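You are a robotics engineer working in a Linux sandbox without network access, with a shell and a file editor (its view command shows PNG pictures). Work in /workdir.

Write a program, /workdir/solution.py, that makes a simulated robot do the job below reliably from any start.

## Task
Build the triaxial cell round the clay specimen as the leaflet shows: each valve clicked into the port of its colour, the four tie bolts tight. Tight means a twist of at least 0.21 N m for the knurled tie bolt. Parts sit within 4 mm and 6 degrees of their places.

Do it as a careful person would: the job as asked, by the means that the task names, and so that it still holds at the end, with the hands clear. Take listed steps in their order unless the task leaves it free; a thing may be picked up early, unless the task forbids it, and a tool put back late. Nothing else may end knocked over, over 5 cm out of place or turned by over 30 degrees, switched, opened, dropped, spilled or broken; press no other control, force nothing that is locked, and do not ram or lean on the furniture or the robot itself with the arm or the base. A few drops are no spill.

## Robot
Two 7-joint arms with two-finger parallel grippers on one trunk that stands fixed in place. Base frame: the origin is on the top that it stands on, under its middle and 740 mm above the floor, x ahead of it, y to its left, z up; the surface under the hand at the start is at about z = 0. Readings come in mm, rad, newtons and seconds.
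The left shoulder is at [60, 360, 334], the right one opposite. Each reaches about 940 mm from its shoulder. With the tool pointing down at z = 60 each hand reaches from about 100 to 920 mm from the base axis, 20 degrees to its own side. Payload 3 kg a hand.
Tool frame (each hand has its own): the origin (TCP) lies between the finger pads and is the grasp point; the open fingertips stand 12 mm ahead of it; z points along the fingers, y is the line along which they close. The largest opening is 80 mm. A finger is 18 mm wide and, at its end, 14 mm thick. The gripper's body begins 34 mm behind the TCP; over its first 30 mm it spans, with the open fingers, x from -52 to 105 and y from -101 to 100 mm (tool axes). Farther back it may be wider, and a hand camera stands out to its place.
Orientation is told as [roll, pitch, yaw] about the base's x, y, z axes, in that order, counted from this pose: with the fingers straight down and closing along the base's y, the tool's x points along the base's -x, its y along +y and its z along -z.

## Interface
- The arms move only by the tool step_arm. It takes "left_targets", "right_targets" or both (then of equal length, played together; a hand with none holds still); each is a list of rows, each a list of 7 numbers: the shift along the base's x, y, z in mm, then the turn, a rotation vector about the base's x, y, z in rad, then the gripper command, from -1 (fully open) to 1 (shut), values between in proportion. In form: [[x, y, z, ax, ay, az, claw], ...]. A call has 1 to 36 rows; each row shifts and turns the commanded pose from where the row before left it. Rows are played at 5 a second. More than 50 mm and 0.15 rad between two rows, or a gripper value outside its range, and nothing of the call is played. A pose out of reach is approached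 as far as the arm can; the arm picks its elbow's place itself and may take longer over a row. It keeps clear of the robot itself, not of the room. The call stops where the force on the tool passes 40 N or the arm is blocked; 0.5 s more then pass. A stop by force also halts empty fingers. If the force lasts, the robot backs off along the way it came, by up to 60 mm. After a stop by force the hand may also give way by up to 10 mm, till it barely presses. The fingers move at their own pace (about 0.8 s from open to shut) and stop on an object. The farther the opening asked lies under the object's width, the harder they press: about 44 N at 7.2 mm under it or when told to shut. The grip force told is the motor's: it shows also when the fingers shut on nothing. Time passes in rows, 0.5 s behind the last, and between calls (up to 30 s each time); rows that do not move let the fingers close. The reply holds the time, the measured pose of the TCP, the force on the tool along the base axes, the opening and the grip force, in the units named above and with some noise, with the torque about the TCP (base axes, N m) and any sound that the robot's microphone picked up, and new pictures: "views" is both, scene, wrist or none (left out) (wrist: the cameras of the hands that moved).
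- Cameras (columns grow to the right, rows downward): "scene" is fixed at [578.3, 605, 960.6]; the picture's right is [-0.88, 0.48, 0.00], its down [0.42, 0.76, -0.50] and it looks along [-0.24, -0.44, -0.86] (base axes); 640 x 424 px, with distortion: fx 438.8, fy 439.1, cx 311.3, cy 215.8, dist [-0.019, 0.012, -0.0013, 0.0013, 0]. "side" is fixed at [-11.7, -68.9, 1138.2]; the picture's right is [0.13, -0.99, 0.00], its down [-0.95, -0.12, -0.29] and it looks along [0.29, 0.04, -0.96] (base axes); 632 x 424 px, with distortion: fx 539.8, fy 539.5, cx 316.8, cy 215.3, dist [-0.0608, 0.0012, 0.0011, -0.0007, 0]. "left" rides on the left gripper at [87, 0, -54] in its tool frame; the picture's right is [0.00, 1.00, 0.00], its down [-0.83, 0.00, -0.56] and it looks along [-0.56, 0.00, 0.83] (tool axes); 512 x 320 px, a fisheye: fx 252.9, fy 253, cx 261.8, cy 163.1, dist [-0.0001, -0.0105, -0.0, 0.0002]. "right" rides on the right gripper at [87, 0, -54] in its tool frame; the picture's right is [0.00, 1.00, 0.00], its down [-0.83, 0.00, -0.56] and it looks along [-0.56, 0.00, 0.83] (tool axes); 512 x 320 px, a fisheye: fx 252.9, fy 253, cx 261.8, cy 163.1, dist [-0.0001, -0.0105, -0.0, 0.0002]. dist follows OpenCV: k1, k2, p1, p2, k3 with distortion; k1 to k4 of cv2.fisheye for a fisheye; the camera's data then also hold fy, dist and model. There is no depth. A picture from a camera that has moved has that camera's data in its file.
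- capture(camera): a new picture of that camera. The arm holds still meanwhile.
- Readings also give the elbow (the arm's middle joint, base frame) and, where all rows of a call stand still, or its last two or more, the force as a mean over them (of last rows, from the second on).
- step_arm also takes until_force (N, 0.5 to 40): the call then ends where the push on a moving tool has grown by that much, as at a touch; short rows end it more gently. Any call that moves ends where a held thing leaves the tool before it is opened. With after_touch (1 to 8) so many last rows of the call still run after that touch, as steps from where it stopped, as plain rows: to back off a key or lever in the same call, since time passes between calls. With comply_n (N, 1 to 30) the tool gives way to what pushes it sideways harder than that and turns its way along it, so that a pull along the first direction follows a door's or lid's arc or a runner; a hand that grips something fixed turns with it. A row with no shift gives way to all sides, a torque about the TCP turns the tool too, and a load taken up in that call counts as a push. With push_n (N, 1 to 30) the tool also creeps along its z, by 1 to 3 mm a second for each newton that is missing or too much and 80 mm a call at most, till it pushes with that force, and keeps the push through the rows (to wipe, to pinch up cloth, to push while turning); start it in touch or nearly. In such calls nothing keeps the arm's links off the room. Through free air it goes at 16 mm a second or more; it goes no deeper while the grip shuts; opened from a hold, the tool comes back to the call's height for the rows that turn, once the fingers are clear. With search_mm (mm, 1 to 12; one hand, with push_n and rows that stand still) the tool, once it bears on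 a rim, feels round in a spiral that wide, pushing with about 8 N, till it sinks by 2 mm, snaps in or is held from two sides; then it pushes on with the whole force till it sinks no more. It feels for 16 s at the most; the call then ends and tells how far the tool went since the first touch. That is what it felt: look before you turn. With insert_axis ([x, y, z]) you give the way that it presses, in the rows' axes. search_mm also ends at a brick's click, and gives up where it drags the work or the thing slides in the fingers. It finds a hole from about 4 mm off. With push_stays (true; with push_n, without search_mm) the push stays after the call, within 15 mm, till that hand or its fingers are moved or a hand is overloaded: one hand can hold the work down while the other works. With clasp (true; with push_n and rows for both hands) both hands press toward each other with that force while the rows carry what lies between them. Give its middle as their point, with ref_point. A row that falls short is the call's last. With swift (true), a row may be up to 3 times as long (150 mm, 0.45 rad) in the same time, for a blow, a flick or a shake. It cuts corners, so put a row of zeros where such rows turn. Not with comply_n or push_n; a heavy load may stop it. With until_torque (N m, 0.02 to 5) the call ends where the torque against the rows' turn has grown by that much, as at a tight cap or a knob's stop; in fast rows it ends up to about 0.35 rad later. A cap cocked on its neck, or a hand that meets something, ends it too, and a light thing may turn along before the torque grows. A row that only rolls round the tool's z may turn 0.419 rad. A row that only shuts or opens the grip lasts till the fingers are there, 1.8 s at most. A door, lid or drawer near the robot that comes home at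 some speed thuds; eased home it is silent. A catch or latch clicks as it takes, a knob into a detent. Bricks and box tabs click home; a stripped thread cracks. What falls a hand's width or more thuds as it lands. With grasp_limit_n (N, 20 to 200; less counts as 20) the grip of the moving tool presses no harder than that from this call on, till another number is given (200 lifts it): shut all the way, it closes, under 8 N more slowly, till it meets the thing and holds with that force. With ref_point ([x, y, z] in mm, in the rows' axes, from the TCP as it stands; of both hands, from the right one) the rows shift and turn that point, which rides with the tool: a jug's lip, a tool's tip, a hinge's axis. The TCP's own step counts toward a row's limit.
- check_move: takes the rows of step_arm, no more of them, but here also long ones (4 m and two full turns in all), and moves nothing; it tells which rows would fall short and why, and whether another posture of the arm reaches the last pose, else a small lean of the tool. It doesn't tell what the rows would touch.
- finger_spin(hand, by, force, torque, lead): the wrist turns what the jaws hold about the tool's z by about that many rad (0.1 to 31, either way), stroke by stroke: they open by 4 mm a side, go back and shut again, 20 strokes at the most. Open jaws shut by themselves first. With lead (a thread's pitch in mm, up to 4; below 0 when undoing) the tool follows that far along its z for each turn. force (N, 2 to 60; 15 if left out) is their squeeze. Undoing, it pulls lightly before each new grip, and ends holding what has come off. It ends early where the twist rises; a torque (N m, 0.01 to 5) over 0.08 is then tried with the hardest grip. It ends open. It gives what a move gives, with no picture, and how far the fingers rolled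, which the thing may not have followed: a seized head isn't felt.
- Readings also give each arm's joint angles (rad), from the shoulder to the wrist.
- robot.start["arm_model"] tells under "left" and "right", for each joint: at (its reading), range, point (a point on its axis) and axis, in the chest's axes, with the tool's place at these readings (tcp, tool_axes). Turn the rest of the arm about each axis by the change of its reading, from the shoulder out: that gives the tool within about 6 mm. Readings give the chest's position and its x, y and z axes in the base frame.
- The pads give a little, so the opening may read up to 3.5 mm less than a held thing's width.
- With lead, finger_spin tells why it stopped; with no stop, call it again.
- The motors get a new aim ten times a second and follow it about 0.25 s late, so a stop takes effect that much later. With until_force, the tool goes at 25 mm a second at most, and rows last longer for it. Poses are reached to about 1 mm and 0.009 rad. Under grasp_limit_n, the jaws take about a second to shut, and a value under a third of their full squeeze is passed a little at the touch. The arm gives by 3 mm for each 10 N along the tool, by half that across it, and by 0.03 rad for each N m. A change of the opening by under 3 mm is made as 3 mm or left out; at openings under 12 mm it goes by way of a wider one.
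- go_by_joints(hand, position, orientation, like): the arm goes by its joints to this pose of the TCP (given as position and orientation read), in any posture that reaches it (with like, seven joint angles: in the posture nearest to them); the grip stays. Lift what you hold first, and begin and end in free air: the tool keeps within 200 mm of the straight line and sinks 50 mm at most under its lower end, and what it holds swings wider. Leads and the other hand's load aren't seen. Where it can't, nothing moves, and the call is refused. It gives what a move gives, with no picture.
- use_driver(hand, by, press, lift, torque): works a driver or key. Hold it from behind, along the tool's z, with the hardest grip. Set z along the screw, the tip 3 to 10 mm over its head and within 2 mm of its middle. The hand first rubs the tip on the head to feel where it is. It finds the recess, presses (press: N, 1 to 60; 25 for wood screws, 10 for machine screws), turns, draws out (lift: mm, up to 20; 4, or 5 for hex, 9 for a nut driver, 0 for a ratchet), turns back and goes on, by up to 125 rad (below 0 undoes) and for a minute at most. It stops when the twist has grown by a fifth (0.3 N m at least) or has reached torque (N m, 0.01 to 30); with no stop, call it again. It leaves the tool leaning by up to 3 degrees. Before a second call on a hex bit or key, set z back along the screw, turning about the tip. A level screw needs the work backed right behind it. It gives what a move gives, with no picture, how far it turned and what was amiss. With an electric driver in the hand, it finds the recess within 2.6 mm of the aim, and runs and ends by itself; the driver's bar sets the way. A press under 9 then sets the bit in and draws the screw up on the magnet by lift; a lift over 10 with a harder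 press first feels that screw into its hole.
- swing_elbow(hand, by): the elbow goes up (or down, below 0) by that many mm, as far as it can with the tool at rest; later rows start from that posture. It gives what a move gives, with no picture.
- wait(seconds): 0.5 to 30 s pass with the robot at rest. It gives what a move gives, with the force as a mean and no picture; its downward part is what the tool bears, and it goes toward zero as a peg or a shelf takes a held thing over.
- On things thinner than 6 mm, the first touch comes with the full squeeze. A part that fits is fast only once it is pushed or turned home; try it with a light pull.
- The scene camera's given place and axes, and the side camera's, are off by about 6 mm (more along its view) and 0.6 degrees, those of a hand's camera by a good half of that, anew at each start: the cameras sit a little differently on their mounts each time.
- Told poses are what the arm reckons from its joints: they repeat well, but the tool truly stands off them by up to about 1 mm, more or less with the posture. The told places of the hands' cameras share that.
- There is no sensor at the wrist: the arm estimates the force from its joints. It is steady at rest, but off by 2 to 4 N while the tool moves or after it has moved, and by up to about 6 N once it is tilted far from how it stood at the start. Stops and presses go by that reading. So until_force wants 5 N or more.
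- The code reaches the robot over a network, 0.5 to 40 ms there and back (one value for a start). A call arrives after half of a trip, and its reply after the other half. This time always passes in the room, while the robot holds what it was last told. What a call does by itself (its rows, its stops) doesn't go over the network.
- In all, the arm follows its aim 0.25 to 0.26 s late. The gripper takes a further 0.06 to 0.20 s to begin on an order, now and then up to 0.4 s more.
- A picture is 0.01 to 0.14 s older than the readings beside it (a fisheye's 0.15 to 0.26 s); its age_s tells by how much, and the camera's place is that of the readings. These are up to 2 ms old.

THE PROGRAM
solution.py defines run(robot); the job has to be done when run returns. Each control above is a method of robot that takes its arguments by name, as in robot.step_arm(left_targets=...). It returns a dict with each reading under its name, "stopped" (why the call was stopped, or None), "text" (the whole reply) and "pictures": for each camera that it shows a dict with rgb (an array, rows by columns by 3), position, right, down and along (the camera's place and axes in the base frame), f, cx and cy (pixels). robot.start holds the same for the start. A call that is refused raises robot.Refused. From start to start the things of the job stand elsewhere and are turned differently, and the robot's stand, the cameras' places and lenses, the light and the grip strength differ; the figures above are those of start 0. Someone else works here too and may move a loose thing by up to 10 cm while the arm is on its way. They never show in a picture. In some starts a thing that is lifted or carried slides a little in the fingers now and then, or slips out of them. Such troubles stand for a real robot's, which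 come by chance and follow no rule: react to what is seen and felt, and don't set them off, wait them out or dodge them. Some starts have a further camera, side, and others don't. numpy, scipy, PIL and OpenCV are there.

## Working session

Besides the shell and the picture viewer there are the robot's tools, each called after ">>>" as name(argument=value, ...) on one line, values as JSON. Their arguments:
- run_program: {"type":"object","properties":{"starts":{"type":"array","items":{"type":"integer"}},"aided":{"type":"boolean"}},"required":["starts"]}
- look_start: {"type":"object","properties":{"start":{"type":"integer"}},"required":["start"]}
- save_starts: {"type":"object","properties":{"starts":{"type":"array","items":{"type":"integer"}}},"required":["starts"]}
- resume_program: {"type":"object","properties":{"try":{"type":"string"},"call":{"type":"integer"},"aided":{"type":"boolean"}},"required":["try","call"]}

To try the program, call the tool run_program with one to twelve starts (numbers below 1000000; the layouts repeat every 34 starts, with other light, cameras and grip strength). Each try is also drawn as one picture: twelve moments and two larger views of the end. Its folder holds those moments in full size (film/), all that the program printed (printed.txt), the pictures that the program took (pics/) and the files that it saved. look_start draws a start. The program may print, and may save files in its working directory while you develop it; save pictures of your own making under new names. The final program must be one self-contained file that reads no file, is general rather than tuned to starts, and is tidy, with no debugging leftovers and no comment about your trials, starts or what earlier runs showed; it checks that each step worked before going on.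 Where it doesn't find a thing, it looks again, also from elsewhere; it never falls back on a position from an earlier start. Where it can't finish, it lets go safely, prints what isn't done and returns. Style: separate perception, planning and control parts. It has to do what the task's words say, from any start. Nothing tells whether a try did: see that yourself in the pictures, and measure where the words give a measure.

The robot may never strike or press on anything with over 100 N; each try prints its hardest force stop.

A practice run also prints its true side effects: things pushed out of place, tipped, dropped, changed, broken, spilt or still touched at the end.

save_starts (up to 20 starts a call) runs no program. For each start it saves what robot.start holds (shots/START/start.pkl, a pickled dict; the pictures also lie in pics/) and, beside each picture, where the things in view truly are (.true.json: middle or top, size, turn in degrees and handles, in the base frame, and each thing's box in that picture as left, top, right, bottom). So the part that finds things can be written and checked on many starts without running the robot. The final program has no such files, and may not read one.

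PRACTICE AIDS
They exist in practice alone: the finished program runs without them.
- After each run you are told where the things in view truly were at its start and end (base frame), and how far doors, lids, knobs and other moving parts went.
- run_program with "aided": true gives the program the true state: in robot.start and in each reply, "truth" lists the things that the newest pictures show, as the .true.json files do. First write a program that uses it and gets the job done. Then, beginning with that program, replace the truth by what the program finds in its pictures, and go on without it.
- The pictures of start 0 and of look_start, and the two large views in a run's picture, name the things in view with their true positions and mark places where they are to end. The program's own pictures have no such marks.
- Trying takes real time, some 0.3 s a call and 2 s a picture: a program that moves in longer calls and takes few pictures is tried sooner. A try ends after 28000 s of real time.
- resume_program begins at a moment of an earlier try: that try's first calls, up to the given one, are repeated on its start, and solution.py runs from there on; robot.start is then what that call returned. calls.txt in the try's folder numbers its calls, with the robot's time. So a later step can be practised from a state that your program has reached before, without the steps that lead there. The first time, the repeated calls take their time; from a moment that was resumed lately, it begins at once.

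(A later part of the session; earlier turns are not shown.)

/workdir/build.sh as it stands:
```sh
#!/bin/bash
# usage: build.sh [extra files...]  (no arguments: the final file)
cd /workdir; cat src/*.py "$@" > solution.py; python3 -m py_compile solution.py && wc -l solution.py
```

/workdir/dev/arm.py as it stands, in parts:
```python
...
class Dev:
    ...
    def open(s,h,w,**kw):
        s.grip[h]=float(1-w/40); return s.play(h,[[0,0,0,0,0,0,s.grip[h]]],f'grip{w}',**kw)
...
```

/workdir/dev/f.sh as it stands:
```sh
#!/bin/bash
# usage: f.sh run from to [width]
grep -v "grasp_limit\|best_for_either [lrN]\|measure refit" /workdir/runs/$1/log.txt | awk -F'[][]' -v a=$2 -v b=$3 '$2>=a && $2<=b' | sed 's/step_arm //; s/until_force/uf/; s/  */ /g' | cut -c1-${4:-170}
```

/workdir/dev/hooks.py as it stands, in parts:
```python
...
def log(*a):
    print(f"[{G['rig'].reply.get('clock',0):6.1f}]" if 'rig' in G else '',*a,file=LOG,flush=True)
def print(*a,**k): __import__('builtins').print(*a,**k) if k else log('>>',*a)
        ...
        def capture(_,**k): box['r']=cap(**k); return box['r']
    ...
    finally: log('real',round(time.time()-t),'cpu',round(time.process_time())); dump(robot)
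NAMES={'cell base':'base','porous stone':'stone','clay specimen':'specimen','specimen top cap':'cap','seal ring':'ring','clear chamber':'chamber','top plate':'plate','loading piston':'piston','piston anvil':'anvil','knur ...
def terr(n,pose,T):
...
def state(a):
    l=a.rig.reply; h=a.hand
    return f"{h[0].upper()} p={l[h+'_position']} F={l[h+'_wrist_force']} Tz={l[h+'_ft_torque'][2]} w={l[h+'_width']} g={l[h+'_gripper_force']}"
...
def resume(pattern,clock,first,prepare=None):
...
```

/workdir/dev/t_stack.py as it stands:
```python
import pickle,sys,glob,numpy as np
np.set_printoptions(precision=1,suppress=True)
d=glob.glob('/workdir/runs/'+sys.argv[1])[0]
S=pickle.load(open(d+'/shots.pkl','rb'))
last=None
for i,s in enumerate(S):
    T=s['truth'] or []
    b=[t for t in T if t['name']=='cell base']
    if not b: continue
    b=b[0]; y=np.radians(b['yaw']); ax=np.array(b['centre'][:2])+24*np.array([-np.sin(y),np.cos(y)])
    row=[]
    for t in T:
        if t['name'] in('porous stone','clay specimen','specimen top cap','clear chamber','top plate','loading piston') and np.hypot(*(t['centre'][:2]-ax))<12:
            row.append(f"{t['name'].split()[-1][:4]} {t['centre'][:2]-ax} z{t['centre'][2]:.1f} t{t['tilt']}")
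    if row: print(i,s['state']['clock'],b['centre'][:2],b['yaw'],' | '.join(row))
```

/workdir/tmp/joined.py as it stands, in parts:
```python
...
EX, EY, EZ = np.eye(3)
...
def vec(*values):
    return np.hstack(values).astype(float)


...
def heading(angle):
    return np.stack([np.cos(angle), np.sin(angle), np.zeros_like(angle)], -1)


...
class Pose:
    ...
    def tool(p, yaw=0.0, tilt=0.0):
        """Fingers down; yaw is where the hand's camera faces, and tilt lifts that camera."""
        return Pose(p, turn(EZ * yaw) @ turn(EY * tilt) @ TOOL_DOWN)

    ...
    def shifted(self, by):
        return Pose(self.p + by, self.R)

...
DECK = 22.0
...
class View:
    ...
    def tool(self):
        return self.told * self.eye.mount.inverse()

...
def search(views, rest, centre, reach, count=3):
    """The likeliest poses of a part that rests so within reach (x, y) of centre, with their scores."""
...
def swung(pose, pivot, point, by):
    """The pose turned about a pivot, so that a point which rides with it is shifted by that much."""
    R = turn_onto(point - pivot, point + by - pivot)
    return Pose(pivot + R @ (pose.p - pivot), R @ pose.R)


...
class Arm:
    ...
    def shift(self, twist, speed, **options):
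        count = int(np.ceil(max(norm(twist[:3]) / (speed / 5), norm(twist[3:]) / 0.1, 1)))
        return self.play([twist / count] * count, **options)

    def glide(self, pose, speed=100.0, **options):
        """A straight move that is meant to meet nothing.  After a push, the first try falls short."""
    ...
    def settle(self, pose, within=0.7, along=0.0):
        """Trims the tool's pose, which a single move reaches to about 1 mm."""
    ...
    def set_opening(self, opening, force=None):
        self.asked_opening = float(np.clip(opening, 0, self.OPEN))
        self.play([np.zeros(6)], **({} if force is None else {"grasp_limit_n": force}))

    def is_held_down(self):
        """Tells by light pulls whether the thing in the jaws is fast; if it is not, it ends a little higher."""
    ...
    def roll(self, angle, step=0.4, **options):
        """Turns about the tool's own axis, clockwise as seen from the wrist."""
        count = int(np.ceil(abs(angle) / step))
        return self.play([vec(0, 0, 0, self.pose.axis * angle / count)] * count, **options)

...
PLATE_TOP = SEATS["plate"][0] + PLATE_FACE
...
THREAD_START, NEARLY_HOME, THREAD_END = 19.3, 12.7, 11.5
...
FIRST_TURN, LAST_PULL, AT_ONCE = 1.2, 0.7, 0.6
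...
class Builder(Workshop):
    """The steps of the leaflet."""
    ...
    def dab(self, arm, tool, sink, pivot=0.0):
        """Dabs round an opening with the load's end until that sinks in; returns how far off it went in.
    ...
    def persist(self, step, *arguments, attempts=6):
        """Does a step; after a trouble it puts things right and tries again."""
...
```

```bash
cd /workdir; python3 dev/t_stack.py 036_start24 | cut -c1-220 | awk '$2>780 && $2<1000'; python3 dev/t_stack.py 038_start7 | cut -c1-220 | awk '$2>920 && $2<1070'; grep -n "cap" runs/038_start7/log.txt | head -20 | cut -c1-170
```

```text
80 781.0 [267.0, 140.0] 97.0 ston [-1.2 -1.1] z47.0 t0 | ston [-0.2 -0.1] z130.0 t0 | spec [-0.2 -0.1] z88.0 t0 | cap [-1.2  0.9] z143.0 t0 | cham [-0.2 -0.1] z97.0 t0
81 794.2 [267.0, 140.0] 97.0 ston [-1.2 -1.1] z47.0 t0 | ston [-0.2 -0.1] z130.0 t0 | spec [-0.2 -0.1] z88.0 t0 | cap [-1.2  0.9] z143.0 t0 | cham [-0.2 -0.1] z97.0 t0 | plat [-0.2 -1.1] z225.0 t0
82 796.2 [267.0, 140.0] 97.0 ston [-1.2 -1.1] z47.0 t0 | ston [-0.2 -0.1] z130.0 t0 | spec [-0.2 -0.1] z88.0 t0 | cap [-1.2  0.9] z143.0 t0 | cham [-0.2 -0.1] z97.0 t0 | plat [-0.2 -1.1] z198.0 t0
83 807.0 [267.0, 140.0] 97.0 ston [-1.2 -1.1] z47.0 t0 | ston [-0.2 -0.1] z130.0 t0 | spec [-0.2 -0.1] z88.0 t0 | cap [-1.2  0.9] z143.0 t0 | cham [-0.2 -0.1] z97.0 t0 | plat [-0.2 -0.1] z184.0 t0
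84 814.0 [267.0, 140.0] 97.0 ston [-1.2 -1.1] z47.0 t0 | ston [-0.2 -0.1] z130.0 t0 | spec [-0.2 -0.1] z88.0 t0 | cap [-1.2  0.9] z143.0 t0 | cham [-0.2 -0.1] z97.0 t0 | plat [-0.2 -0.1] z184.0 t0
85 825.1 [267.0, 140.0] 97.0 ston [-1.2 -1.1] z47.0 t0 | ston [-0.2 -0.1] z130.0 t0 | spec [-0.2 -0.1] z88.0 t0 | cap [-1.2  0.9] z143.0 t0 | cham [-0.2 -0.1] z97.0 t0 | plat [-0.2 -0.1] z184.0 t0
86 828.6 [267.0, 140.0] 97.0 ston [-1.2 -1.1] z47.0 t0 | ston [-0.2 -0.1] z130.0 t0 | spec [-0.2 -0.1] z88.0 t0 | cap [-1.2  0.9] z143.0 t0 | cham [-0.2 -0.1] z97.0 t0 | plat [-0.2 -0.1] z184.0 t0
87 869.6 [267.0, 140.0] 97.0 ston [-1.2 -1.1] z47.0 t0 | ston [-1.2 -1.1] z130.0 t0 | spec [-0.2 -1.1] z88.0 t0 | cap [ 0.8 -2.1] z143.0 t0 | cham [-0.2 -1.1] z97.0 t0 | plat [-0.2 -1.1] z184.0 t0
88 882.4 [267.0, 140.0] 97.0 ston [-1.2 -1.1] z47.0 t0 | ston [-1.2 -1.1] z130.0 t0 | spec [-0.2 -1.1] z88.0 t0 | cap [ 0.8 -2.1] z143.0 t0 | cham [-0.2 -1.1] z97.0 t0 | plat [-0.2 -1.1] z184.0 t0
89 887.2 [267.0, 140.0] 97.0 ston [-1.2 -1.1] z47.0 t0 | ston [-1.2 -1.1] z130.0 t0 | spec [-0.2 -1.1] z88.0 t0 | cap [ 0.8 -2.1] z143.0 t0 | cham [-0.2 -1.1] z97.0 t0 | plat [-0.2 -1.1] z184.0 t0
90 936.4 [266.0, 139.0] 98.0 ston [-1.2 -1.7] z47.0 t0 | ston [-1.2 -1.7] z130.0 t0 | spec [-0.2 -0.7] z88.0 t0 | cap [ 0.8 -1.7] z143.0 t0 | cham [-0.2 -0.7] z97.0 t0 | plat [ 0.8 -0.7] z184.0 t0
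91 950.9 [266.0, 139.0] 98.0 ston [-1.2 -1.7] z47.0 t0 | ston [-1.2 -1.7] z130.0 t0 | spec [-0.2 -0.7] z88.0 t0 | cap [ 0.8 -1.7] z143.0 t0 | cham [-0.2 -0.7] z97.0 t0 | plat [ 0.8 -0.7] z184.0 t0
92 955.1 [266.0, 139.0] 98.0 ston [-1.2 -1.7] z47.0 t0 | ston [-1.2 -1.7] z130.0 t0 | spec [-0.2 -0.7] z88.0 t0 | cap [ 0.8 -1.7] z143.0 t0 | cham [-0.2 -0.7] z97.0 t0 | plat [ 0.8 -0.7] z184.0 t0
93 990.8 [266.0, 139.0] 98.0 ston [-1.2 -1.7] z47.0 t0 | ston [-0.2 -1.7] z130.0 t0 | spec [-0.2 -0.7] z88.0 t0 | cap [ 1.8 -1.7] z143.0 t0 | cham [-0.2 -0.7] z97.0 t0 | plat [ 0.8 -0.7] z184.0 t0
97 922.6 [408.0, 158.0] -77.0 ston [0.6 0.6] z47.0 t0 | ston [-1.4  1.6] z130.0 t0 | spec [1.6 0.6] z88.0 t180 | cap [-0.4  1.6] z143.0 t0 | cham [-0.4  0.6] z97.0 t0 | plat [-1.4  0.6] z198.0 t0
98 929.9 [408.0, 158.0] -77.0 ston [0.6 0.6] z47.0 t0 | ston [-1.4  1.6] z130.0 t0 | spec [1.6 0.6] z88.0 t180 | cap [-0.4  1.6] z143.0 t0 | cham [-0.4  0.6] z97.0 t0 | plat [-1.4  0.6] z184.0 t0
99 937.8 [408.0, 158.0] -77.0 ston [0.6 0.6] z47.0 t0 | ston [-1.4  1.6] z130.0 t0 | spec [1.6 0.6] z88.0 t180 | cap [-0.4  1.6] z143.0 t0 | cham [-0.4  0.6] z97.0 t0 | plat [-1.4  0.6] z184.0 t0
100 948.9 [408.0, 158.0] -77.0 ston [0.6 0.6] z47.0 t0 | ston [-1.4  1.6] z130.0 t0 | spec [1.6 0.6] z88.0 t180 | cap [-0.4  1.6] z143.0 t0 | cham [-0.4  0.6] z97.0 t0 | plat [-1.4  0.6] z184.0 t0
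101 951.7 [408.0, 158.0] -77.0 ston [0.6 0.6] z47.0 t0 | ston [-1.4  1.6] z130.0 t0 | spec [1.6 0.6] z88.0 t180 | cap [-0.4  1.6] z143.0 t0 | cham [-0.4  0.6] z97.0 t0 | plat [-1.4  0.6] z184.0 t0
102 994.9 [408.0, 159.0] -77.0 ston [-0.4 -0.4] z47.0 t0 | ston [-2.4  1.6] z130.0 t0 | spec [1.6 2.6] z88.0 t180 | cap [-0.4  3.6] z143.0 t0 | cham [-0.4  0.6] z97.0 t0 | plat [-0.4  0.6] z184.0 t0
103 1006.7 [408.0, 159.0] -77.0 ston [-0.4 -0.4] z47.0 t0 | ston [-2.4  1.6] z130.0 t0 | spec [1.6 2.6] z88.0 t180 | cap [-0.4  3.6] z143.0 t0 | cham [-0.4  0.6] z97.0 t0 | plat [-0.4  0.6] z184.0 t0
104 1009.5 [408.0, 159.0] -77.0 ston [-0.4 -0.4] z47.0 t0 | ston [-2.4  1.6] z130.0 t0 | spec [1.6 2.6] z88.0 t180 | cap [-0.4  3.6] z143.0 t0 | cham [-0.4  0.6] z97.0 t0 | plat [-0.4  0.6] z184.0 t0
105 1058.2 [409.0, 160.0] -77.0 ston [-0.4 -0.4] z47.0 t0 | ston [-2.4  2.6] z130.0 t0 | spec [1.6 3.6] z88.0 t180 | cap [-1.4  4.6] z143.0 t0 | cham [-0.4  0.6] z97.0 t0 | plat [-0.4 -0.4] z184.0 t0
106 1061.7 [409.0, 160.0] -77.0 ston [-0.4 -0.4] z47.0 t0 | ston [-2.4  2.6] z130.0 t0 | spec [1.6 3.6] z88.0 t180 | cap [-1.4  4.6] z143.0 t0 | cham [-0.4  0.6] z97.0 t0 | plat [-0.4 -0.4] z184.0 t0
197:[ 837.3] == stack cap
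198:[ 844.5]    around cap #87 q0.74 n138 moved [ 0.  -1.3  0. ] err [-0.2  0.9 -0.5] tilt 0.0/0
199:[ 844.5]    reach_for cap grasps left cost 0.3 own 0.0 park -0.5 able ['left', 'right']
202:[ 857.5]    held cap #88 q0.72 n126 moved [-0.79 -0.21 -0.01  0.01  0.12 -0.  ] err [ 0.4 -0.7 -0.5] tilt 0.3/0 before err [ 0.2  0.1 -0.5] tilt 0.2/0
204:[ 859.6]    held cap #89 q0.80 n125 moved [ 0.11  0.12  0.02 -0.02 -0.83 -0.  ] err [ 0.1 -0.2  0.2] tilt 0.7/0 before err [ 0.1 -0.5  0.2] tilt 0.3/0
211:[ 867.7]    around cap #90 q0.77 n174 moved [-1.1  0.2  0. ] err [-0.6 -0.2  0.3] tilt 0.0/0
212:[ 867.7]    inspect cap ok
605:[1894.5] >> Trouble: the piston does not reach the cap's recess.
622:[1928.9] >> Trouble: the piston does not reach the cap's recess.
639:[1964.7] >> Trouble: the piston does not reach the cap's recess.
656:[1998.6] >> Trouble: the piston does not reach the cap's recess.
673:[2034.8] >> Trouble: the piston does not reach the cap's recess.
690:[2071.0] >> Trouble: the piston does not reach the cap's recess.
691:[2071.0] >> Stopped: the piston does not reach the cap's recess. Not done: piston, anvil
```

```bash
cd /workdir; t=$(grep "== insert_bolt bolt 1" runs/038_start24/log.txt | head -1 | sed 's/\[ *//; s/\].*//'); echo $t; grep " $t s" runs/038_start24/calls.txt; cat > tmp/r.py <<'E'
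def B(arm,tag):
    T=arm.robot.capture(camera=arm.hand).get('truth') or []
    log('EXP',tag,state(arm),' | '.join(f"{t['name'].split()[-1][:4]} {t['centre']} {t['yaw']} t{t['tilt']}".replace('.0','') for t in T if t['name'] in('specimen top cap','cell base','clay specimen','top plate')))
def catch_thread(self,arm,tool):
    end, up, pivot = tool(arm.held.p), tool.R @ arm.held.axis, PLATE_TOP - 5 - DECK
    B(arm,'before'); top=arm.pose
    for a in (0,2,4):
        t=swung(tool,end+pivot*up,end,1.8*heading(a))
        self.dab(arm, t, DECK - THREAD_START - 0.3, pivot); B(arm,'dabbed'); 
        if a<4: arm.glide(top,20)
    z=arm.pose
    def regrip():
        arm.set_opening(arm.grip.release); B(arm,'   opened'); arm.settle(z,0.5); arm.set_opening(0,arm.grip.force)
    regrip()
    for d in (1.5,3):
        for a in (0,1.57,3.14,4.71):
            arm.glide(z.shifted(d*heading(a)),10); B(arm,f'aside {d} {a}'); regrip()
    arm.shift(vec(-up, 0, 0, 0), 10)
    for k in range(2):
        arm.roll(FIRST_TURN, 0.3); B(arm,'rolled'); arm.set_opening(arm.grip.release); B(arm,'   opened'); arm.roll(-FIRST_TURN); arm.settle(z,0.5); arm.set_opening(0,arm.grip.force); arm.shift(vec(-up, 0, 0, 0), 10)
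    for k in range(3):
        r=arm.is_held_down(); B(arm,f'pulled {r}'); regrip()
    for d in (2,3,4,5):
        arm.glide(z.shifted(d*EZ),10); B(arm,f'up {d}'); regrip()
    raise Budget
Builder.catch_thread=catch_thread
def _go(j):
    j.persist(j.insert_bolt,'bolt 1',attempts=1)
resume('038_start24',TT,_go)
E
sed -i "s/TT/$t/" tmp/r.py; ./build.sh dev/hooks.py tmp/x.py tmp/r.py
```

```text
819.6
577 819.6 s wait
578 819.6 s capture
2873 solution.py
```

>>> resume_program(try="038_start24", call=578, aided=true)

```text
start 24: the program ran to its end; ended at 973 s after 194 calls; force stops 1, the hardest at 40 N; side effects: none; picture: runs/040_start24/film.png
truly, at the start (base frame, mm): cell base middle [267.0, 140.0, 22.0], turned 97.0 degrees; porous stone middle [233.0, 386.0, 20.0], turned -71.0 degrees; porous stone middle [255.0, 319.0, 20.0], turned -71.0 degrees; clay specimen middle [433.0, 1.0, 38.0], turned -29.0 degrees; specimen top cap middle [377.0, 289.0, 11.0], turned 118.0 degrees; seal ring middle [202.0, 476.0, 20.0], turned -71.0 degrees; clear chamber middle [412.0, 615.0, 70.0], turned -45.0 degrees; top plate middle [460.0, 135.0, 23.0], turned 95.0 degrees; loading piston middle [215.0, -231.0, 64.0], turned -98.0 degrees; piston anvil middle [307.0, -140.0, 11.0], turned 55.0 degrees; red valve middle [483.0, -91.0, 9.0], turned 23.0 degrees; blue valve middle [494.0, -172.0, 9.0], turned 78.0 degrees; green valve middle [350.0, -84.0, 9.0], turned -50.0 degrees; yellow valve middle [147.0, -31.0, 9.0], turned 159.0 degrees; knurled tie bolt middle [264.0, -238.0, 102.0], turned -98.0 degrees; knurled tie bolt middle [314.0, -245.0, 102.0], turned -98.0 degrees
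truly, at the end (base frame, mm): cell base middle [266.0, 139.0, 22.0], turned 96.0 degrees; porous stone middle [242.0, 134.0, 47.0], turned -12.0 degrees; clay specimen middle [242.0, 135.0, 88.0], turned -30.0 degrees; seal ring middle [243.0, 136.0, 25.0], turned -129.0 degrees; clear chamber middle [243.0, 136.0, 97.0], turned -88.0 degrees; top plate middle [242.0, 136.0, 184.0], turned 97.0 degrees; loading piston middle [215.0, -231.0, 64.0], turned -98.0 degrees; piston anvil middle [307.0, -140.0, 11.0], turned 55.0 degrees; red valve middle [340.0, 90.0, 35.0], turned 168.0 degrees; blue valve middle [336.0, 128.0, 35.0], turned 102.0 degrees; green valve middle [332.0, 165.0, 35.0], turned 163.0 degrees; yellow valve middle [327.0, 203.0, 35.0], turned 149.0 degrees; knurled tie bolt middle [264.0, -238.0, 102.0], turned -98.0 degrees; knurled tie bolt middle [314.0, -245.0, 102.0], turned -98.0 degrees; knurled tie bolt middle [291.0, 97.0, 114.0], turned 160.0 degrees; knurled tie bolt middle [413.0, -258.0, 102.0], turned -98.0 degrees
```

```bash
cd /workdir; grep -E "EXP|Error|>>|Trouble" runs/040_start24/log.txt | cut -c1-250 | sed 's/ Tz=[^ ]* / /; s/ g=[^ ]*//'
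```

```text
[ 860.1] EXP before L p=[294.1, 97.4, 215.4] F=[-0.8, 1.2, -0.1] w=27.2 base [267, 140, 22] 97 t0 | spec [242, 137, 88] -29 t0 | cap [243, 137, 143] 73 t0 | plat [243, 136, 184] 97 t0
[ 862.6] EXP dabbed L p=[293.4, 98.9, 204.2] F=[3.0, 3.9, -1.4] w=27.0 base [267, 140, 22] 97 t0 | spec [243, 137, 88] -30 t0 | cap [243, 136, 143] 72 t0 | plat [243, 136, 184] 97 t0
[ 872.3] EXP dabbed L p=[293.4, 97.3, 204.2] F=[1.3, 1.0, 2.0] w=27.6 base [267, 139, 22] 97 t0 | spec [243, 135, 88] -30 t0 | cap [243, 133, 143] 71 t0 | plat [243, 136, 184] 98 t0
[ 877.8] EXP dabbed L p=[294.1, 97.9, 203.4] F=[0.6, 0.6, -1.0] w=27.6 base [267, 139, 22] 97 t0 | spec [243, 135, 88] -30 t0 | cap [243, 133, 143] 71 t0 | plat [243, 136, 184] 98 t0
[ 878.7] EXP    opened L p=[294.1, 97.8, 203.5] F=[0.3, 0.7, -0.2] w=37.4 base [267, 139, 22] 97 t0 | spec [243, 135, 88] -30 t0 | cap [243, 133, 143] 71 t0 | plat [243, 136, 184] 97 t0
[ 880.5] EXP aside 1.5 0 L p=[293.7, 98.3, 203.4] F=[-7.0, 5.1, 3.0] w=27.3 base [267, 139, 22] 97 t0 | spec [243, 135, 88] -30 t0 | cap [243, 133, 143] 71 t0 | plat [243, 136, 184] 97 t0
[ 881.9] EXP    opened L p=[293.7, 98.4, 203.4] F=[0.3, 0.7, -0.8] w=38.4 base [267, 139, 22] 97 t0 | spec [243, 135, 88] -30 t0 | cap [243, 133, 143] 71 t0 | plat [243, 136, 184] 97 t0
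[ 885.9] EXP aside 1.5 1.57 L p=[293.9, 98.4, 204.0] F=[-1.1, -0.6, 1.8] w=26.9 base [267, 139, 22] 97 t0 | spec [243, 135, 88] -30 t0 | cap [243, 133, 143] 71 t0 | plat [243, 136, 184] 97 t0
[ 887.2] EXP    opened L p=[293.9, 98.4, 204.0] F=[1.4, 1.4, -0.6] w=38.0 base [267, 139, 22] 97 t0 | spec [243, 135, 88] -30 t0 | cap [243, 133, 143] 71 t0 | plat [243, 136, 184] 97 t0
[ 891.6] EXP aside 1.5 3.14 L p=[294.4, 98.6, 202.8] F=[7.1, 2.1, -0.3] w=27.2 base [267, 139, 22] 97 t0 | spec [243, 135, 88] -30 t0 | cap [243, 133, 143] 71 t0 | plat [243, 136, 184] 97 t0
[ 892.9] EXP    opened L p=[294.4, 98.6, 202.7] F=[1.0, 1.3, -0.4] w=38.2 base [267, 139, 22] 97 t0 | spec [243, 135, 88] -30 t0 | cap [243, 133, 143] 71 t0 | plat [243, 136, 184] 97 t0
[ 896.9] EXP aside 1.5 4.71 L p=[294.7, 98.7, 203.6] F=[3.6, 7.3, 1.1] w=27.0 base [267, 139, 22] 97 t0 | spec [243, 135, 88] -30 t0 | cap [243, 133, 143] 71 t0 | plat [243, 136, 184] 97 t0
[ 898.2] EXP    opened L p=[294.7, 98.8, 203.5] F=[0.2, 0.8, 0.3] w=38.1 base [267, 139, 22] 97 t0 | spec [243, 135, 88] -30 t0 | cap [243, 133, 143] 71 t0 | plat [243, 136, 184] 97 t0
[ 900.1] EXP aside 3 0 L p=[294.8, 98.7, 203.5] F=[-7.7, 13.3, 4.9] w=27.0 base [267, 139, 22] 97 t0 | spec [243, 135, 88] -30 t0 | cap [243, 133, 143] 71 t0 | plat [243, 136, 184] 97 t0
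[ 901.4] EXP    opened L p=[294.7, 98.8, 203.4] F=[0.3, 0.3, -0.1] w=38.1 base [267, 139, 22] 97 t0 | spec [243, 135, 88] -30 t0 | cap [243, 133, 143] 71 t0 | plat [243, 136, 184] 97 t0
[ 905.6] EXP aside 3 1.57 L p=[293.7, 98.4, 203.1] F=[1.0, -5.0, 0.3] w=27.0 base [267, 139, 22] 97 t0 | spec [243, 135, 88] -30 t0 | cap [243, 133, 143] 71 t0 | plat [243, 136, 184] 97 t0
[ 906.5] EXP    opened L p=[294.1, 99.3, 203.4] F=[0.8, 0.7, 0.8] w=38.0 base [267, 139, 22] 97 t0 | spec [243, 135, 88] -30 t0 | cap [243, 133, 143] 71 t0 | plat [243, 136, 184] 97 t0
[ 910.5] EXP aside 3 3.14 L p=[293.7, 98.3, 203.3] F=[12.1, 0.3, 0.5] w=27.0 base [267, 139, 22] 97 t0 | spec [243, 135, 88] -30 t0 | cap [243, 133, 143] 71 t0 | plat [243, 136, 184] 97 t0
[ 911.8] EXP    opened L p=[293.7, 98.3, 203.2] F=[0.3, 1.3, 0.7] w=38.0 base [267, 139, 22] 97 t0 | spec [243, 135, 88] -30 t0 | cap [243, 133, 143] 71 t0 | plat [243, 136, 184] 97 t0
[ 916.0] EXP aside 3 4.71 L p=[294.1, 98.4, 204.0] F=[-0.8, 17.6, 6.6] w=26.7 base [267, 139, 22] 97 t0 | spec [243, 135, 88] -30 t0 | cap [243, 133, 143] 71 t0 | plat [243, 136, 184] 97 t0
[ 917.8] EXP    opened L p=[294.1, 98.4, 204.0] F=[1.1, 0.4, 0.3] w=37.8 base [267, 139, 22] 97 t0 | spec [243, 135, 88] -30 t0 | cap [243, 133, 143] 71 t0 | plat [243, 136, 184] 97 t0
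[ 923.0] EXP rolled L p=[293.3, 96.5, 203.4] F=[-5.8, -3.7, 3.1] w=27.0 base [267, 139, 22] 97 t0 | spec [243, 135, 88] -30 t0 | cap [243, 133, 143] 71 t0 | plat [243, 136, 184] 97 t0
[ 924.7] EXP    opened L p=[293.3, 96.5, 203.4] F=[1.2, 0.2, 0.0] w=38.0 base [267, 139, 22] 97 t0 | spec [243, 135, 88] -30 t0 | cap [243, 133, 143] 71 t0 | plat [243, 136, 184] 97 t0
[ 930.3] EXP rolled L p=[293.5, 96.2, 203.8] F=[-3.6, -5.3, 2.7] w=27.2 base [267, 139, 22] 97 t0 | spec [243, 135, 88] -30 t0 | cap [243, 133, 143] 71 t0 | plat [243, 136, 184] 97 t0
[ 931.6] EXP    opened L p=[293.5, 96.1, 203.7] F=[0.8, 2.3, 0.6] w=38.2 base [267, 139, 22] 97 t0 | spec [243, 135, 88] -30 t0 | cap [243, 133, 143] 71 t0 | plat [243, 136, 184] 97 t0
[ 937.7] EXP pulled True L p=[293.7, 98.2, 203.4] F=[-4.4, 2.9, 0.1] w=27.8 base [267, 139, 22] 97 t0 | spec [243, 135, 88] -30 t0 | cap [243, 133, 143] 71 t0 | plat [243, 136, 184] 97 t0
[ 939.0] EXP    opened L p=[293.7, 98.2, 203.4] F=[-0.3, 0.6, -0.7] w=37.8 base [267, 139, 22] 97 t0 | spec [243, 135, 88] -30 t0 | cap [243, 133, 143] 71 t0 | plat [243, 136, 184] 97 t0
[ 943.2] EXP pulled True L p=[293.1, 97.9, 203.8] F=[0.2, -0.7, 0.3] w=27.4 base [267, 139, 22] 97 t0 | spec [243, 135, 88] -30 t0 | cap [243, 133, 143] 71 t0 | plat [243, 136, 184] 97 t0
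[ 944.1] EXP    opened L p=[292.6, 97.3, 204.0] F=[0.1, -0.4, 0.3] w=38.4 base [267, 139, 22] 97 t0 | spec [243, 135, 88] -30 t0 | cap [243, 133, 143] 71 t0 | plat [243, 136, 184] 97 t0
[ 948.3] EXP pulled True L p=[293.3, 98.3, 203.6] F=[-0.7, 0.7, 0.4] w=27.4 base [267, 139, 22] 97 t0 | spec [243, 135, 88] -30 t0 | cap [243, 133, 143] 71 t0 | plat [243, 136, 184] 97 t0
[ 949.2] EXP    opened L p=[293.3, 98.3, 203.6] F=[0.1, -0.1, 0.3] w=38.4 base [267, 139, 22] 97 t0 | spec [243, 135, 88] -30 t0 | cap [243, 133, 143] 71 t0 | plat [243, 136, 184] 97 t0
[ 952.3] EXP up 2 L p=[293.3, 98.1, 203.6] F=[-3.3, 1.5, -3.1] w=27.8 base [267, 139, 22] 97 t0 | spec [243, 135, 88] -30 t0 | cap [243, 133, 143] 71 t0 | plat [243, 136, 184] 97 t0
[ 953.6] EXP    opened L p=[293.3, 98.1, 203.6] F=[1.2, 0.6, 0.3] w=37.8 base [267, 139, 22] 97 t0 | spec [243, 135, 88] -30 t0 | cap [243, 133, 143] 71 t0 | plat [243, 136, 184] 97 t0
[ 957.6] EXP up 3 L p=[292.7, 98.1, 203.1] F=[-4.8, -2.0, -5.0] w=27.9 base [267, 139, 22] 97 t0 | spec [243, 135, 88] -30 t0 | cap [243, 133, 143] 71 t0 | plat [243, 136, 184] 97 t0
[ 958.9] EXP    opened L p=[292.7, 98.1, 203.1] F=[0.1, 0.3, 1.1] w=38.0 base [267, 139, 22] 97 t0 | spec [243, 135, 88] -30 t0 | cap [243, 133, 143] 71 t0 | plat [243, 136, 184] 97 t0
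[ 962.5] EXP up 4 L p=[293.5, 98.2, 203.6] F=[0.7, 6.5, -8.3] w=27.8 base [267, 139, 22] 97 t0 | spec [243, 135, 88] -30 t0 | cap [243, 133, 143] 71 t0 | plat [243, 136, 184] 97 t0
[ 963.9] EXP    opened L p=[293.5, 98.2, 203.5] F=[0.4, 0.5, -0.2] w=37.7 base [267, 139, 22] 97 t0 | spec [243, 135, 88] -30 t0 | cap [243, 133, 143] 71 t0 | plat [243, 136, 184] 97 t0
[ 969.4] >> Trouble: the left hand does not get there.
```

```bash
cd /workdir; dev/f.sh 040_start24 858 878 240 | grep -v EXP; grep -n "def likeliest_spot" -A22 src/*.py | cut -d- -f3- ; grep -n "^def swung" -A8 src/*.py | cut -d- -f3-
```

```text
[ 860.1] {'uf': 10} L p=[294.1, 97.4, 215.4] F=[-0.8, 1.2, -0.1] Tz=-0.01 w=27.2 g=41.8 
[ 860.1] lower short 0.6 end off [0.1 0.9 0.6] end [291.5 98.6 29.9]
[ 862.6] {'uf': 6.0} L p=[293.4, 98.9, 204.2] F=[3.0, 3.9, -1.4] Tz=0.05 w=27.0 g=42.2 @ 5 (left hand): touch
[ 862.6] lower short 0.6 end off [-0. 1.3 0.6] end [293.2 99. 18.7]
[ 862.6] dab in at [-0.01 1.27 0.01]
[ 866.0] {'uf': 6.0} L p=[293.8, 97.1, 206.3] F=[-0.2, 2.4, -1.0] Tz=-0.01 w=27.6 g=42.7 @ 5 (left hand): the force on the tool passed its limit at 40 N (the readings are from after the stop); the commanded pose is now the measured one
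[ 866.0] lower short 2.7 end off [-0.2 -0.4 2.7] end [290.4 99. 20.8]
[ 869.1] {'uf': 6.0} L p=[293.5, 96.9, 206.0] F=[0.0, 0.8, 0.7] Tz=-0.02 w=27.6 g=41.9 @ 5 (left hand): touch
[ 869.1] lower short 2.4 end off [-0.8 0.2 2.4] end [290.7 100.1 20.5]
[ 872.3] {'uf': 6.0} L p=[293.4, 97.3, 204.2] F=[1.3, 1.0, 2.0] Tz=-0.05 w=27.6 g=42.4 
[ 872.3] lower short 0.6 end off [0.5 0.2 0.6] end [292.7 99.4 18.7]
[ 872.3] dab in at [ 2.07 -0.04 -0.02]
[ 877.8] {'uf': 6.0} L p=[294.1, 97.9, 203.4] F=[0.6, 0.6, -1.0] Tz=0.07 w=27.6 g=41.8 
[ 877.8] lower short -0.2 end off [ 0.5 0. -0.2] end [290.7 96.4 17.9]
[ 877.8] dab in at [ 0.54 0.02 -0.01]
src/g_moves.py:330:def likeliest_spot(misses, spread, catch=1.0):
    """Where to try next for a hole that lies within spread (x, y) of nought and was missed at those spots."""
    spots = grid(*np.outer(spread, np.linspace(-4, 4, 33)), 0)[:, :2]
    belief = np.exp(-norm(spots / spread) ** 1.5)
    for miss in misses:
        belief *= 0.03 + ramp(norm(spots - miss), 0.6 * catch, 1.4 * catch)
    return spots[(ramp(cdist(spots, spots), 1.4 * catch, 0.6 * catch) @ belief).argmax()]


Stroke = namedtuple("Stroke", "angle opening")


def winding_options(head, angles):
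    """Ways to come down on a bolt's head and to turn it by strokes."""
    options = []
    for yaw, angle in itertools.product(YAWS[::2], angles):
        way = screwed(Pose.tool(head, yaw), angle) + [Pose.tool(head + 45 * EZ, yaw)]
        options.append(Option(1.5 * (max(angles) - angle), way, Stroke(angle, GRIPS["bolt"].release)))
    return options


src/g_moves.py:324:def swung(pose, pivot, point, by):
    """The pose turned about a pivot, so that a point which rides with it is shifted by that much."""
    R = turn_onto(point - pivot, point + by - pivot)
    return Pose(pivot + R @ (pose.p - pivot), R @ pose.R)


def likeliest_spot(misses, spread, catch=1.0):
    """Where to try next for a hole that lies within spread (x, y) of nought and was missed at those spots."""
    spots = grid(*np.outer(spread, np.linspace(-4, 4, 33)), 0)[:, :2]
```

```bash
cd /workdir; cat > dev/t_dab.py <<'E'
import sys,glob,re,numpy as np
for d in sorted(sum([glob.glob('/workdir/runs/'+p) for p in sys.argv[1:]],[])):
    L=open(d+'/log.txt').read().split('\n'); out=[]; cur=None; big=False
    for l in L:
        if '== ' in l:
            if cur: out.append(' '.join(cur))
            cur=[] if 'insert_bolt' in l else None
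        if cur is None: continue
        if 'passed its limit' in l and '>>' not in l: big=True
        m=re.search(r'lower short +([-\d.]+) end off \[(.*?)\] end \[(.*?)\]',l)
        if m:
            e=np.array(m[3].split(),float)
            if e[2]<26: cur.append(f"{e[2]:.1f}"+('!' if big else '')); big=False; low=True
            else: low=False
        m=re.search(r'dab in at \[(.*?)\]',l)
        if m and low: cur.append('(%.1f,%.1f)'%tuple(np.array(m[1].split(),float)[:2]))
    if cur: out.append(' '.join(cur))
    if out: print(d[14:],' | '.join(out))
E
python3 dev/t_dab.py '03[1-8]_*'
```

```text
031_start14 21.5! 19.9 (-0.6,0.1) | 19.2 (-0.8,0.0) | 21.8 18.0 (-0.2,-0.3) | 19.4! (0.3,0.0)
031_start15 19.1 (0.4,0.4) | 19.2 (-0.2,-0.3) | 20.6 20.8 20.8 20.7 20.7 20.6 20.7 20.6 20.6 19.3! (0.3,1.6) | 19.4 (-0.8,-0.4)
031_start16 19.1 (0.2,-1.7) | 19.1 (-0.1,0.8) | 19.2 (0.5,-1.0) | 19.1 (0.3,-0.5)
031_start17 19.8 (-0.4,1.1) | 19.3 (0.8,-0.3) | 25.0 25.0 21.0 (1.2,-0.5) | 20.8 21.1 23.3 23.5 23.2 23.3 23.2 23.6 23.3 23.4 20.6 (-0.1,2.3)
031_start18 19.0 (0.1,-1.0) | 19.4 (1.1,0.6)
031_start19 19.2 (0.9,-0.1) | 19.4 (1.0,-1.8) | 21.0 19.5 (-0.6,-0.2) | 21.0 19.3 (-1.3,1.8)
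031_start20 19.4 (0.9,-0.3) | 19.5 (-0.2,-0.5) | 19.8 (-0.8,-0.7) | 19.4 (-0.1,-0.3)
031_start9 17.2 (0.8,-0.4) | 19.4 (0.7,-1.0) | 18.8 (-0.8,0.6) | 19.0 (-0.5,-0.9)
032_start18 18.8 (0.5,-1.4) | 17.8 (-1.4,0.2) | 18.3 (0.2,-0.6) | 17.6 (0.4,0.3)
034_start18 20.3 (0.5,-0.0)
035_start18 21.4 21.5 21.5 21.5 21.5 21.6 21.3 18.4 (-2.6,2.2)
036_start21 21.7 18.8 (-0.9,0.3) | 18.4 24.6 22.2 (0.5,-0.5) | 21.5 18.6 (-0.9,-0.0) | 21.4 19.0 (0.2,-1.5)
036_start22 21.5 18.8 (0.1,1.4) | 21.7 18.5 (0.3,-0.0) | 21.5 18.8 (-0.1,0.8) | 21.7 19.3! (-0.5,-0.0)
036_start23 22.1 18.5 (-0.1,0.8) | 21.4 18.7 (-0.1,1.4) | 21.6 18.5 (-0.8,0.2) | 21.5 18.6 (-0.3,-0.2)
036_start24 21.5 19.0 (0.5,0.6) | 21.2 21.3 18.8 (2.1,1.2) | 21.7 19.2 (-0.6,-0.4) | 21.2 19.6 (0.8,0.6)
036_start26 21.3 20.9 17.7 (-1.0,1.2) | 18.1 | 21.6! 18.3 (-0.3,-0.0) | 21.1 18.8 (0.6,-0.9)
036_start27 21.8 18.3 (-0.3,0.3) | 21.4 18.6 (0.1,-0.5) | 21.5 18.8 (0.2,0.3) | 21.4 19.2 (0.1,-0.5)
036_start29 18.9 24.3 24.3 21.5 (-2.0,-1.9) | 21.1 18.9 (0.6,-0.7) | 21.6 19.9! (0.2,1.3) | 21.4 25.9 25.9 (-1.0,2.5) | 21.4 21.5 19.6 (-1.9,0.6) | 20.8 19.5 (-0.1,0.1)
038_start0 21.2 18.8 (0.9,-0.6) | 21.2 19.0 (1.3,-0.2) | 21.5 18.7 (0.2,-0.3) | 21.5 19.2 (-0.9,0.6)
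038_start12 21.2 20.1 (0.8,-1.1) | 20.7 22.1 19.3 (-1.5,-1.1) | 21.4 18.6 (-0.9,-0.5) | 21.3 19.1 (0.2,-0.6)
038_start24 21.3 18.2 (1.0,1.2) | 21.3 21.5 18.8 (0.9,0.1) | 21.5 19.5 (-1.1,0.0) | 20.6! 18.3 (-0.6,1.1)
038_start25 20.8! 21.0 18.2 (-1.2,0.3) | 18.1 21.9 21.9 21.9 21.7 22.0 24.6 22.0 (0.0,-0.1) | 21.5 20.9 18.3 (-1.3,0.0) | 22.0 18.4 (-0.4,0.5)
038_start7 21.8 19.0 (0.5,-2.3) | 18.4 21.3 23.1 22.3 22.5 | 21.5! 18.7 (0.4,-0.6) | 21.7 18.9 (-0.2,-0.4) | 21.5 18.2 (0.6,0.7)
```

```bash
cd /workdir; cat src/d3_find.py
```

```text
# ============================================================================
# Perception: searching and measuring
# ============================================================================

def clue_values(views, clue, p, R):
    """How well a clue holds, from 0 to 1, for a part at positions p and rotations R."""
    name, points = clue[:2]
    places = points @ np.swapaxes(R, -1, -2) + p[:, None]
    middles = places.mean(1)
    worth = np.array([v.sees(middles) / norm(middles - v.camera.p) ** 7 for v in views])
    worth = worth / (worth.max(0) + 1e-40) if len(views) > 1 else np.ones((1, len(p)))
    total, weight = np.zeros(places.shape[:2]), np.full(places.shape[:2], 1e-3)
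    for view, share in zip(views, worth):
        use = np.flatnonzero(share > 0.12)
        pixels = view.pixels(places[use])
        if name == "edge":
            dx, dy = np.moveaxis(unit(view.pixels(places[use] + clue[2] @ np.swapaxes(R[use], -1, -2)) - pixels), -1, 0)
            value = dot(view.sample(view.layer("grain"), pixels), np.stack([dy * dy - dx * dx, -2 * dx * dy], -1))
        else:
            value = view.sample(view.layer(name.split()[-1]), pixels)
            value = 1 - value if name.startswith("not") else value
        seen = view.sees(places[use], pixels) * share[use, None]
        total[use] += value * seen
        weight[use] += seen
    counted = weight > 0.01
    return (total / weight).sum(1) / np.maximum(counted.sum(1), 0.6 * len(points))


def best_of(scores, count):
    """The indices of the best scores, with no leaning among those that are much alike."""
    return np.argsort(np.random.default_rng(0).uniform(0, 0.01, len(scores)) - scores)[:count]


def search(views, rest, centre, reach, count=3):
    """The likeliest poses of a part that rests so within reach (x, y) of centre, with their scores."""
    step = np.clip(1.7 * min(v.mm_per_pixel(centre) for v in views), 1.5, 3.0)
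    p = grid(*(np.arange(c - r, c + r, step) for c, r in zip(centre, np.broadcast_to(reach, 2))), 0)
    R = np.broadcast_to(rest.pose.R, (len(p), 3, 3))
    if rest.swing:
        paint, points = rest.clues[0][:2]
        anchor = rest.pose(points[0] if paint != "edge" else points[len(points) // 4])
        paint = "edgy" if paint == "edge" else paint
        spots = p[clue_values(views, (paint, anchor[None] * EZ), p, np.broadcast_to(np.eye(3), R.shape)) > 0.4]
        spots = spots[::len(spots) // 12000 + 1]
        size = max(norm(rest.pose(clue[1]) - anchor).max() for clue in rest.clues)
        yaws = turn(np.outer(np.arange(-rest.swing, rest.swing, np.clip(1.5 * step / size, 0.04, 0.15)), EZ))
        p = (spots[:, None] + yaws @ (rest.pose.p - anchor * vec(1, 1, 0))).reshape(-1, 3)
        R = np.tile(yaws @ rest.pose.R, (len(spots), 1, 1))
    else:
        p = p + rest.pose.p
    score = np.zeros(len(p))
    for clue, keep in zip(rest.clues, [20000, 8000] + [4000] * len(rest.clues)):
        for first in range(0, len(p), 20000):
            part = slice(first, first + 20000)
            score[part] += clue_values(views, clue, p[part], R[part]) / len(rest.clues)
        best = best_of(score, keep)
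        p, R, score = p[best], R[best], score[best]
    found, best = [], np.argsort(-score)
    p, R, score = p[best], R[best], score[best]
    while len(p) and len(found) < count:
        found.append((score[0], Pose(p[0], R[0])))
        apart = norm(p - p[0]) > 12
        p, R, score = p[apart], R[apart], score[apart]
    return found


Matches = namedtuple("Matches", "view points normals pixels strength")
Measure = namedtuple("Measure", "pose quality seen")


def match_edges(view, name, pose, reach):
    """The picture's edges that lie within reach pixels of the part's visible edges."""
    eye = pose.inverse()(view.camera.p)
    points, tangents = look_of(name).edges(eye, 3 * view.mm_per_pixel(pose.p))
    places = pose(points)
    pixels = view.pixels(places)
    along = view.pixels(pose(points + tangents)) - pixels
    normals = unit(along)[:, ::-1] * [1, -1]
    shown = view.sees(places, pixels + 2 * normals) & view.sees(places, pixels - 2 * normals)
    for solid in opaque(name):
        shown &= solid.first_hit(eye, points - eye, -0.5) > 1
    points, pixels, normals, along = points[shown], pixels[shown], normals[shown], unit(along[shown])
    offsets = np.arange(-reach - 1, reach + 1.1, 0.5)
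    lines = pixels[:, None] + offsets[:, None] * normals[:, None]
    profile = sum(view.sample(view.layer("contrast"), lines + k * along[:, None]) for k in (-1, 0, 1)) / 3
    slope = norm(profile[:, 2:] - profile[:, :-2])
    before, at, after = slope[:, :-2], slope[:, 1:-1], slope[:, 2:]
    peaks = ((at >= before) & (at > after)) * np.sqrt(at) * np.exp(-(offsets[2:-2] / reach) ** 2)
    row, best = np.arange(len(points)), peaks.argmax(1)
    before, at, after = before[row, best], at[row, best], after[row, best]
    shift = offsets[2:-2][best] + np.clip(0.25 * (after - before) / (2 * at - before - after + 1e-9), -0.25, 0.25)
    strength = ramp(at, 0.008, 0.04) * (peaks[row, best] > 0)
    return Matches(view, points, normals, pixels + shift[:, None] * normals, strength)


def misfit(matches, pose, camera=None):
    return dot(matches.view.pixels(pose(matches.points), camera) - matches.pixels, matches.normals)


def solve(residuals, strength, start, spread, scale):
    """Robust least squares for unknowns that are thought to lie within spread of nought."""
    x, free = start.copy(), np.flatnonzero(spread)
    for _ in range(4):
        r = residuals(x)
        J = np.stack([(residuals(x + 1e-4 * np.eye(len(x))[k]) - r) / 1e-4 for k in free], -1)
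        weight = strength / (1 + (r / scale) ** 2) ** 2
        prior = 1 / spread[free] ** 2
        x[free] -= np.linalg.solve(J.T @ (J * weight[:, None]) + np.diag(prior), J.T @ (weight * r) + prior * x[free])
    return x


ON_TABLE = vec(20, 20, 0, 0, 0, 0.3)


def measure(views, name, guess, spread=ON_TABLE, frame=None, reach=4.0):
    """Fits a part's edges to the pictures.

    spread tells how far it may have shifted along and turned about the axes of frame.
    The quality is the share of its visible edges that the pictures bear out.
    """
    frame = frame or Pose(guess.p)
    held = frame.inverse() * guess

    def posed(x):
        return frame * Pose(x[:3], turn(x[3:])) * held

    x = np.zeros(6)
    for window in [w for w in (9.0, 6.0, 4.0, 3.0, 2.0, 1.5) if w <= reach]:
        found = [match_edges(v, name, posed(x), window) for v in views]
        strength = np.concatenate([m.strength for m in found])
        if len(strength) < 8:
            return Measure(guess, 0.0, len(strength))
        x = solve(lambda x: np.concatenate([misfit(m, posed(x)) for m in found]), strength, x, spread, window / 2)
    off = np.concatenate([misfit(m, posed(x)) for m in found])
    return Measure(posed(x), np.mean(strength * ramp(np.abs(off), 1.4, 0.7)), len(off))


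def measure_around(views, name, guess):
    """Measures a part that rests on the table, from several starts round the guess if need be."""
    best = measure(views, name, guess, reach=6)
    for shift in np.vstack([circle(4, 0, 6), circle(8, 0, 8)]):
        if best.quality > 0.65:
            break
        fit = measure(views, name, guess.shifted(shift), reach=6)
        if fit.quality > best.quality + 0.08:
            best = fit
    return best


def measure_held(view, name, held):
    """A part's pose in the hand that took the picture, where it may have slid or swung."""
    tool = view.tool
    # How a long rod hangs does not show well, and is left to be felt.
    hangs = kind_of(name) in ("bolt", "piston") and held.axis[2] < -0.9
    turns = vec(0.003, 0 if hangs else 0.1, 0.1 if name == "plate" else 0.003)
    best = measure([view], name, tool * held, vec(0.15 if hangs else 1, 0.3, 0.15, turns), tool)
    doubtful = best.quality < look_of(name).least + 0.1 or norm(best.pose.p - tool(held.p)) > 2.5
    for x, z, swing in itertools.product((0, -4, 4), (0, 4, 8, 12, -4), (0, -0.15, 0.15)) if doubtful and not hangs else ():
        fit = measure([view], name, tool * Pose([x, 0, z], turn(EY * swing)) * held, vec(3, 0.3, 4, turns), tool, 6)
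        if fit.quality > best.quality + 0.03 and fit.seen > 0.95 * best.seen:
            best = fit
    return best._replace(pose=tool.inverse() * best.pose)


def calibrate(views, base):
    """Corrects a hand camera's mount by pictures of the base from several sides."""
    eye = views[0].eye
    spread = vec(4, 4, 4, 0.006, 0.006, 0.006, 20, 20, 0.3)
    x = vec(Pose().twist_to(eye.correction), 0, 0, 0)

    def posed(x):
        return Pose().nudged(x[:6]), base.nudged(vec(x[6:8], 0, 0, 0, x[8]))

    def residuals(x):
        correction, pose = posed(x)
        return np.concatenate([misfit(m, pose, m.view.told * correction) for m in found])

    own = []
    for view in views:
        rough = search([view], LOOKS["base"].rests[0], base(PORTS[0]), 15, count=1)
        own.append(measure([view], "base", rough[0][1] if rough else base, vec(9, 9, 5, 0.01, 0.01, 0.05)))
    found = [match_edges(v, "base", m.pose, 1.5) for v, m in zip(views, own) if m.quality > 0.5]
    if len(found) < 3:
        return None
    strength = np.concatenate([m.strength for m in found])
    for scale in (30, 5, 1.5, 0.7):
        x = solve(residuals, strength, x, spread, scale)
    (eye.correction, pose), eye.calibrated = posed(x), True
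    return Measure(pose, np.mean(strength * ramp(np.abs(residuals(x)), 1.4, 0.7)), len(strength))
```

```bash
cd /workdir; grep -h "held bolt" runs/03[1-8]*/log.txt | awk '{print}' | python3 -c "
import sys,re,numpy as np
for l in sys.stdin:
    m=re.search(r'moved \[(.*?)\]',l); v=np.array(m[1].split(),float)
    if np.abs(v[:3]).max()>1.0 or np.abs(v[3:]).max()>0.8: print(l[:125].rstrip())
"; grep -h "held bolt" runs/03[1-8]*/log.txt | wc -l; cd dev; python3 sheet.py 038_start7 "[100,101]" 2 1
```

```text
[ 919.3]    held bolt 3 #99 q0.77 n117 moved [-6.44 -0.72  2.56  0.19  0.    0.  ] err [-88.5   4.8 192. ] tilt 0.3/0 before
[1145.5]    held bolt 4 #105 q0.94 n122 moved [-1.85  0.45 -0.04 -0.09 -0.    0.03] err [-0.4 -1.3 -0.1] tilt 0.1/0 before er
[ 799.9]    held bolt 1 #89 q0.84 n117 moved [-1.15 -0.08 -0.06 -0.02  0.    0.  ] err [ 1.  -0.8 -0.6] tilt 0.0/0 before err
[ 842.1]    held bolt 2 #93 q0.81 n118 moved [-1.03  0.46 -0.   -0.05 -0.   -0.  ] err [ 86.4 -90.4 194.2] tilt 0.2/0 before
[ 891.7]    held bolt 3 #97 q0.92 n118 moved [-5.67 -0.85  1.94  0.16 -0.    0.  ] err [ 2.7 -4.5 -1.6] tilt 0.3/0 before err
[ 927.5]    held bolt 1 #97 q0.93 n118 moved [-1.2  -0.58 -0.    0.12  0.    0.  ] err [-51.  430.2 207.7] tilt 0.2/0 before
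[1037.4]    held bolt 4 #105 q0.76 n118 moved [-1.22  0.84 -0.03 -0.19  0.   -0.  ] err [ 88.9   2.3 194.3] tilt 0.3/0 before
[1051.3]    held bolt 1 #110 q0.86 n119 moved [-5.65 -0.69  1.29  0.21  0.    0.  ] err [-6.   0.8 -2.1] tilt 0.4/0 before er
[1222.4]    held bolt 3 #122 q0.83 n118 moved [-2.2   0.48 -0.02 -0.13 -0.    0.  ] err [ 1.3 -1.   0.1] tilt 0.2/0 before er
[1265.0]    held bolt 4 #127 q0.83 n119 moved [-1.89  0.23 -0.02 -0.07 -0.   -0.  ] err [ 91.5   7.7 175.3] tilt 0.9/1 before
[1104.9]    held bolt 3 #6 q0.87 n42 moved [ 0.18  0.13 -1.79 -0.    1.36  0.03] err [ 2.5  3.5 -1.9] tilt 61.2/60 before err
[1131.6]    held bolt 3 #8 q0.80 n117 moved [-0.02  1.41  2.87 -0.33  0.   -0.  ] err [ 0.4 -0.1 -7.5] tilt 0.3/1 before err
[1136.5]    held bolt 3 #9 q0.81 n116 moved [-0.01  0.29  4.8  -0.1  -0.    0.  ] err [  0.6   0.3 -12.8] tilt 0.4/1 before e
[1113.8]    held bolt 3 #6 q0.90 n42 moved [ 0.18 -0.23 -1.51  0.01  1.15  0.02] err [3.4 4.5 0.1] tilt 87.7/87 before err [3
[1119.2]    held bolt 3 #7 q0.87 n42 moved [ 0.12 -0.04 -1.23  0.    0.93 -0.12] err [ 2.2  4.4 -3.2] tilt 61.2/60 before err
[1063.4]    held bolt 4 #1 q0.59 n117 moved [ 0.02  1.26  0.02 -0.34  0.   -0.  ] err [-1.3  1.5 -0.5] tilt 0.5/1 before err
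[1062.1]    held bolt 4 #1 q0.55 n117 moved [ 0.02  1.89  0.02 -0.45  0.    0.  ] err [-1.3  1.5 -0.4] tilt 0.7/1 before err
[1197.5]    held bolt 3 #9 q0.89 n40 moved [ 0.18  0.05 -1.34 -0.    1.03  0.07] err [ 2.7  5.  -0.2] tilt 87.7/87 before err
[1202.8]    held bolt 3 #10 q0.88 n41 moved [ 0.15  0.03 -1.36 -0.    1.04 -0.03] err [ 1.9  4.1 -2.2] tilt 61.1/60 before er
[1052.1]    held bolt 3 #106 q0.72 n118 moved [-0.01 -1.55 -0.03  0.34 -0.    0.  ] err [  3.  -88.  201.9] tilt 0.3/0 before
[ 950.9]    held bolt 3 #91 q0.69 n118 moved [ 0.02  1.19  0.03 -0.27  0.    0.  ] err [-0.3 -1.1  1. ] tilt 0.4/1 before err
[1159.1]    held bolt 2 #106 q0.62 n125 moved [-0.01  1.59 -0.01 -0.4  -0.    0.12] err [-0.   0.1 -0.2] tilt 0.5/1 before er
[1191.2]    held bolt 2 #117 q0.90 n118 moved [-0.03  1.75 -0.06 -0.46 -0.    0.  ] err [-0.6 -0.5 -0.2] tilt 0.3/1 before er
[1006.7]    held bolt 2 #103 q0.88 n118 moved [-0.02 -1.89 -0.06  0.44  0.    0.  ] err [181.1 393.  213.7] tilt 0.4/0 before
[1058.2]    held bolt 2 #105 q0.67 n117 moved [ 0.    3.21 -0.   -0.79 -0.   -0.  ] err [179. 390. 213.] tilt 0.9/0 before er
188
```

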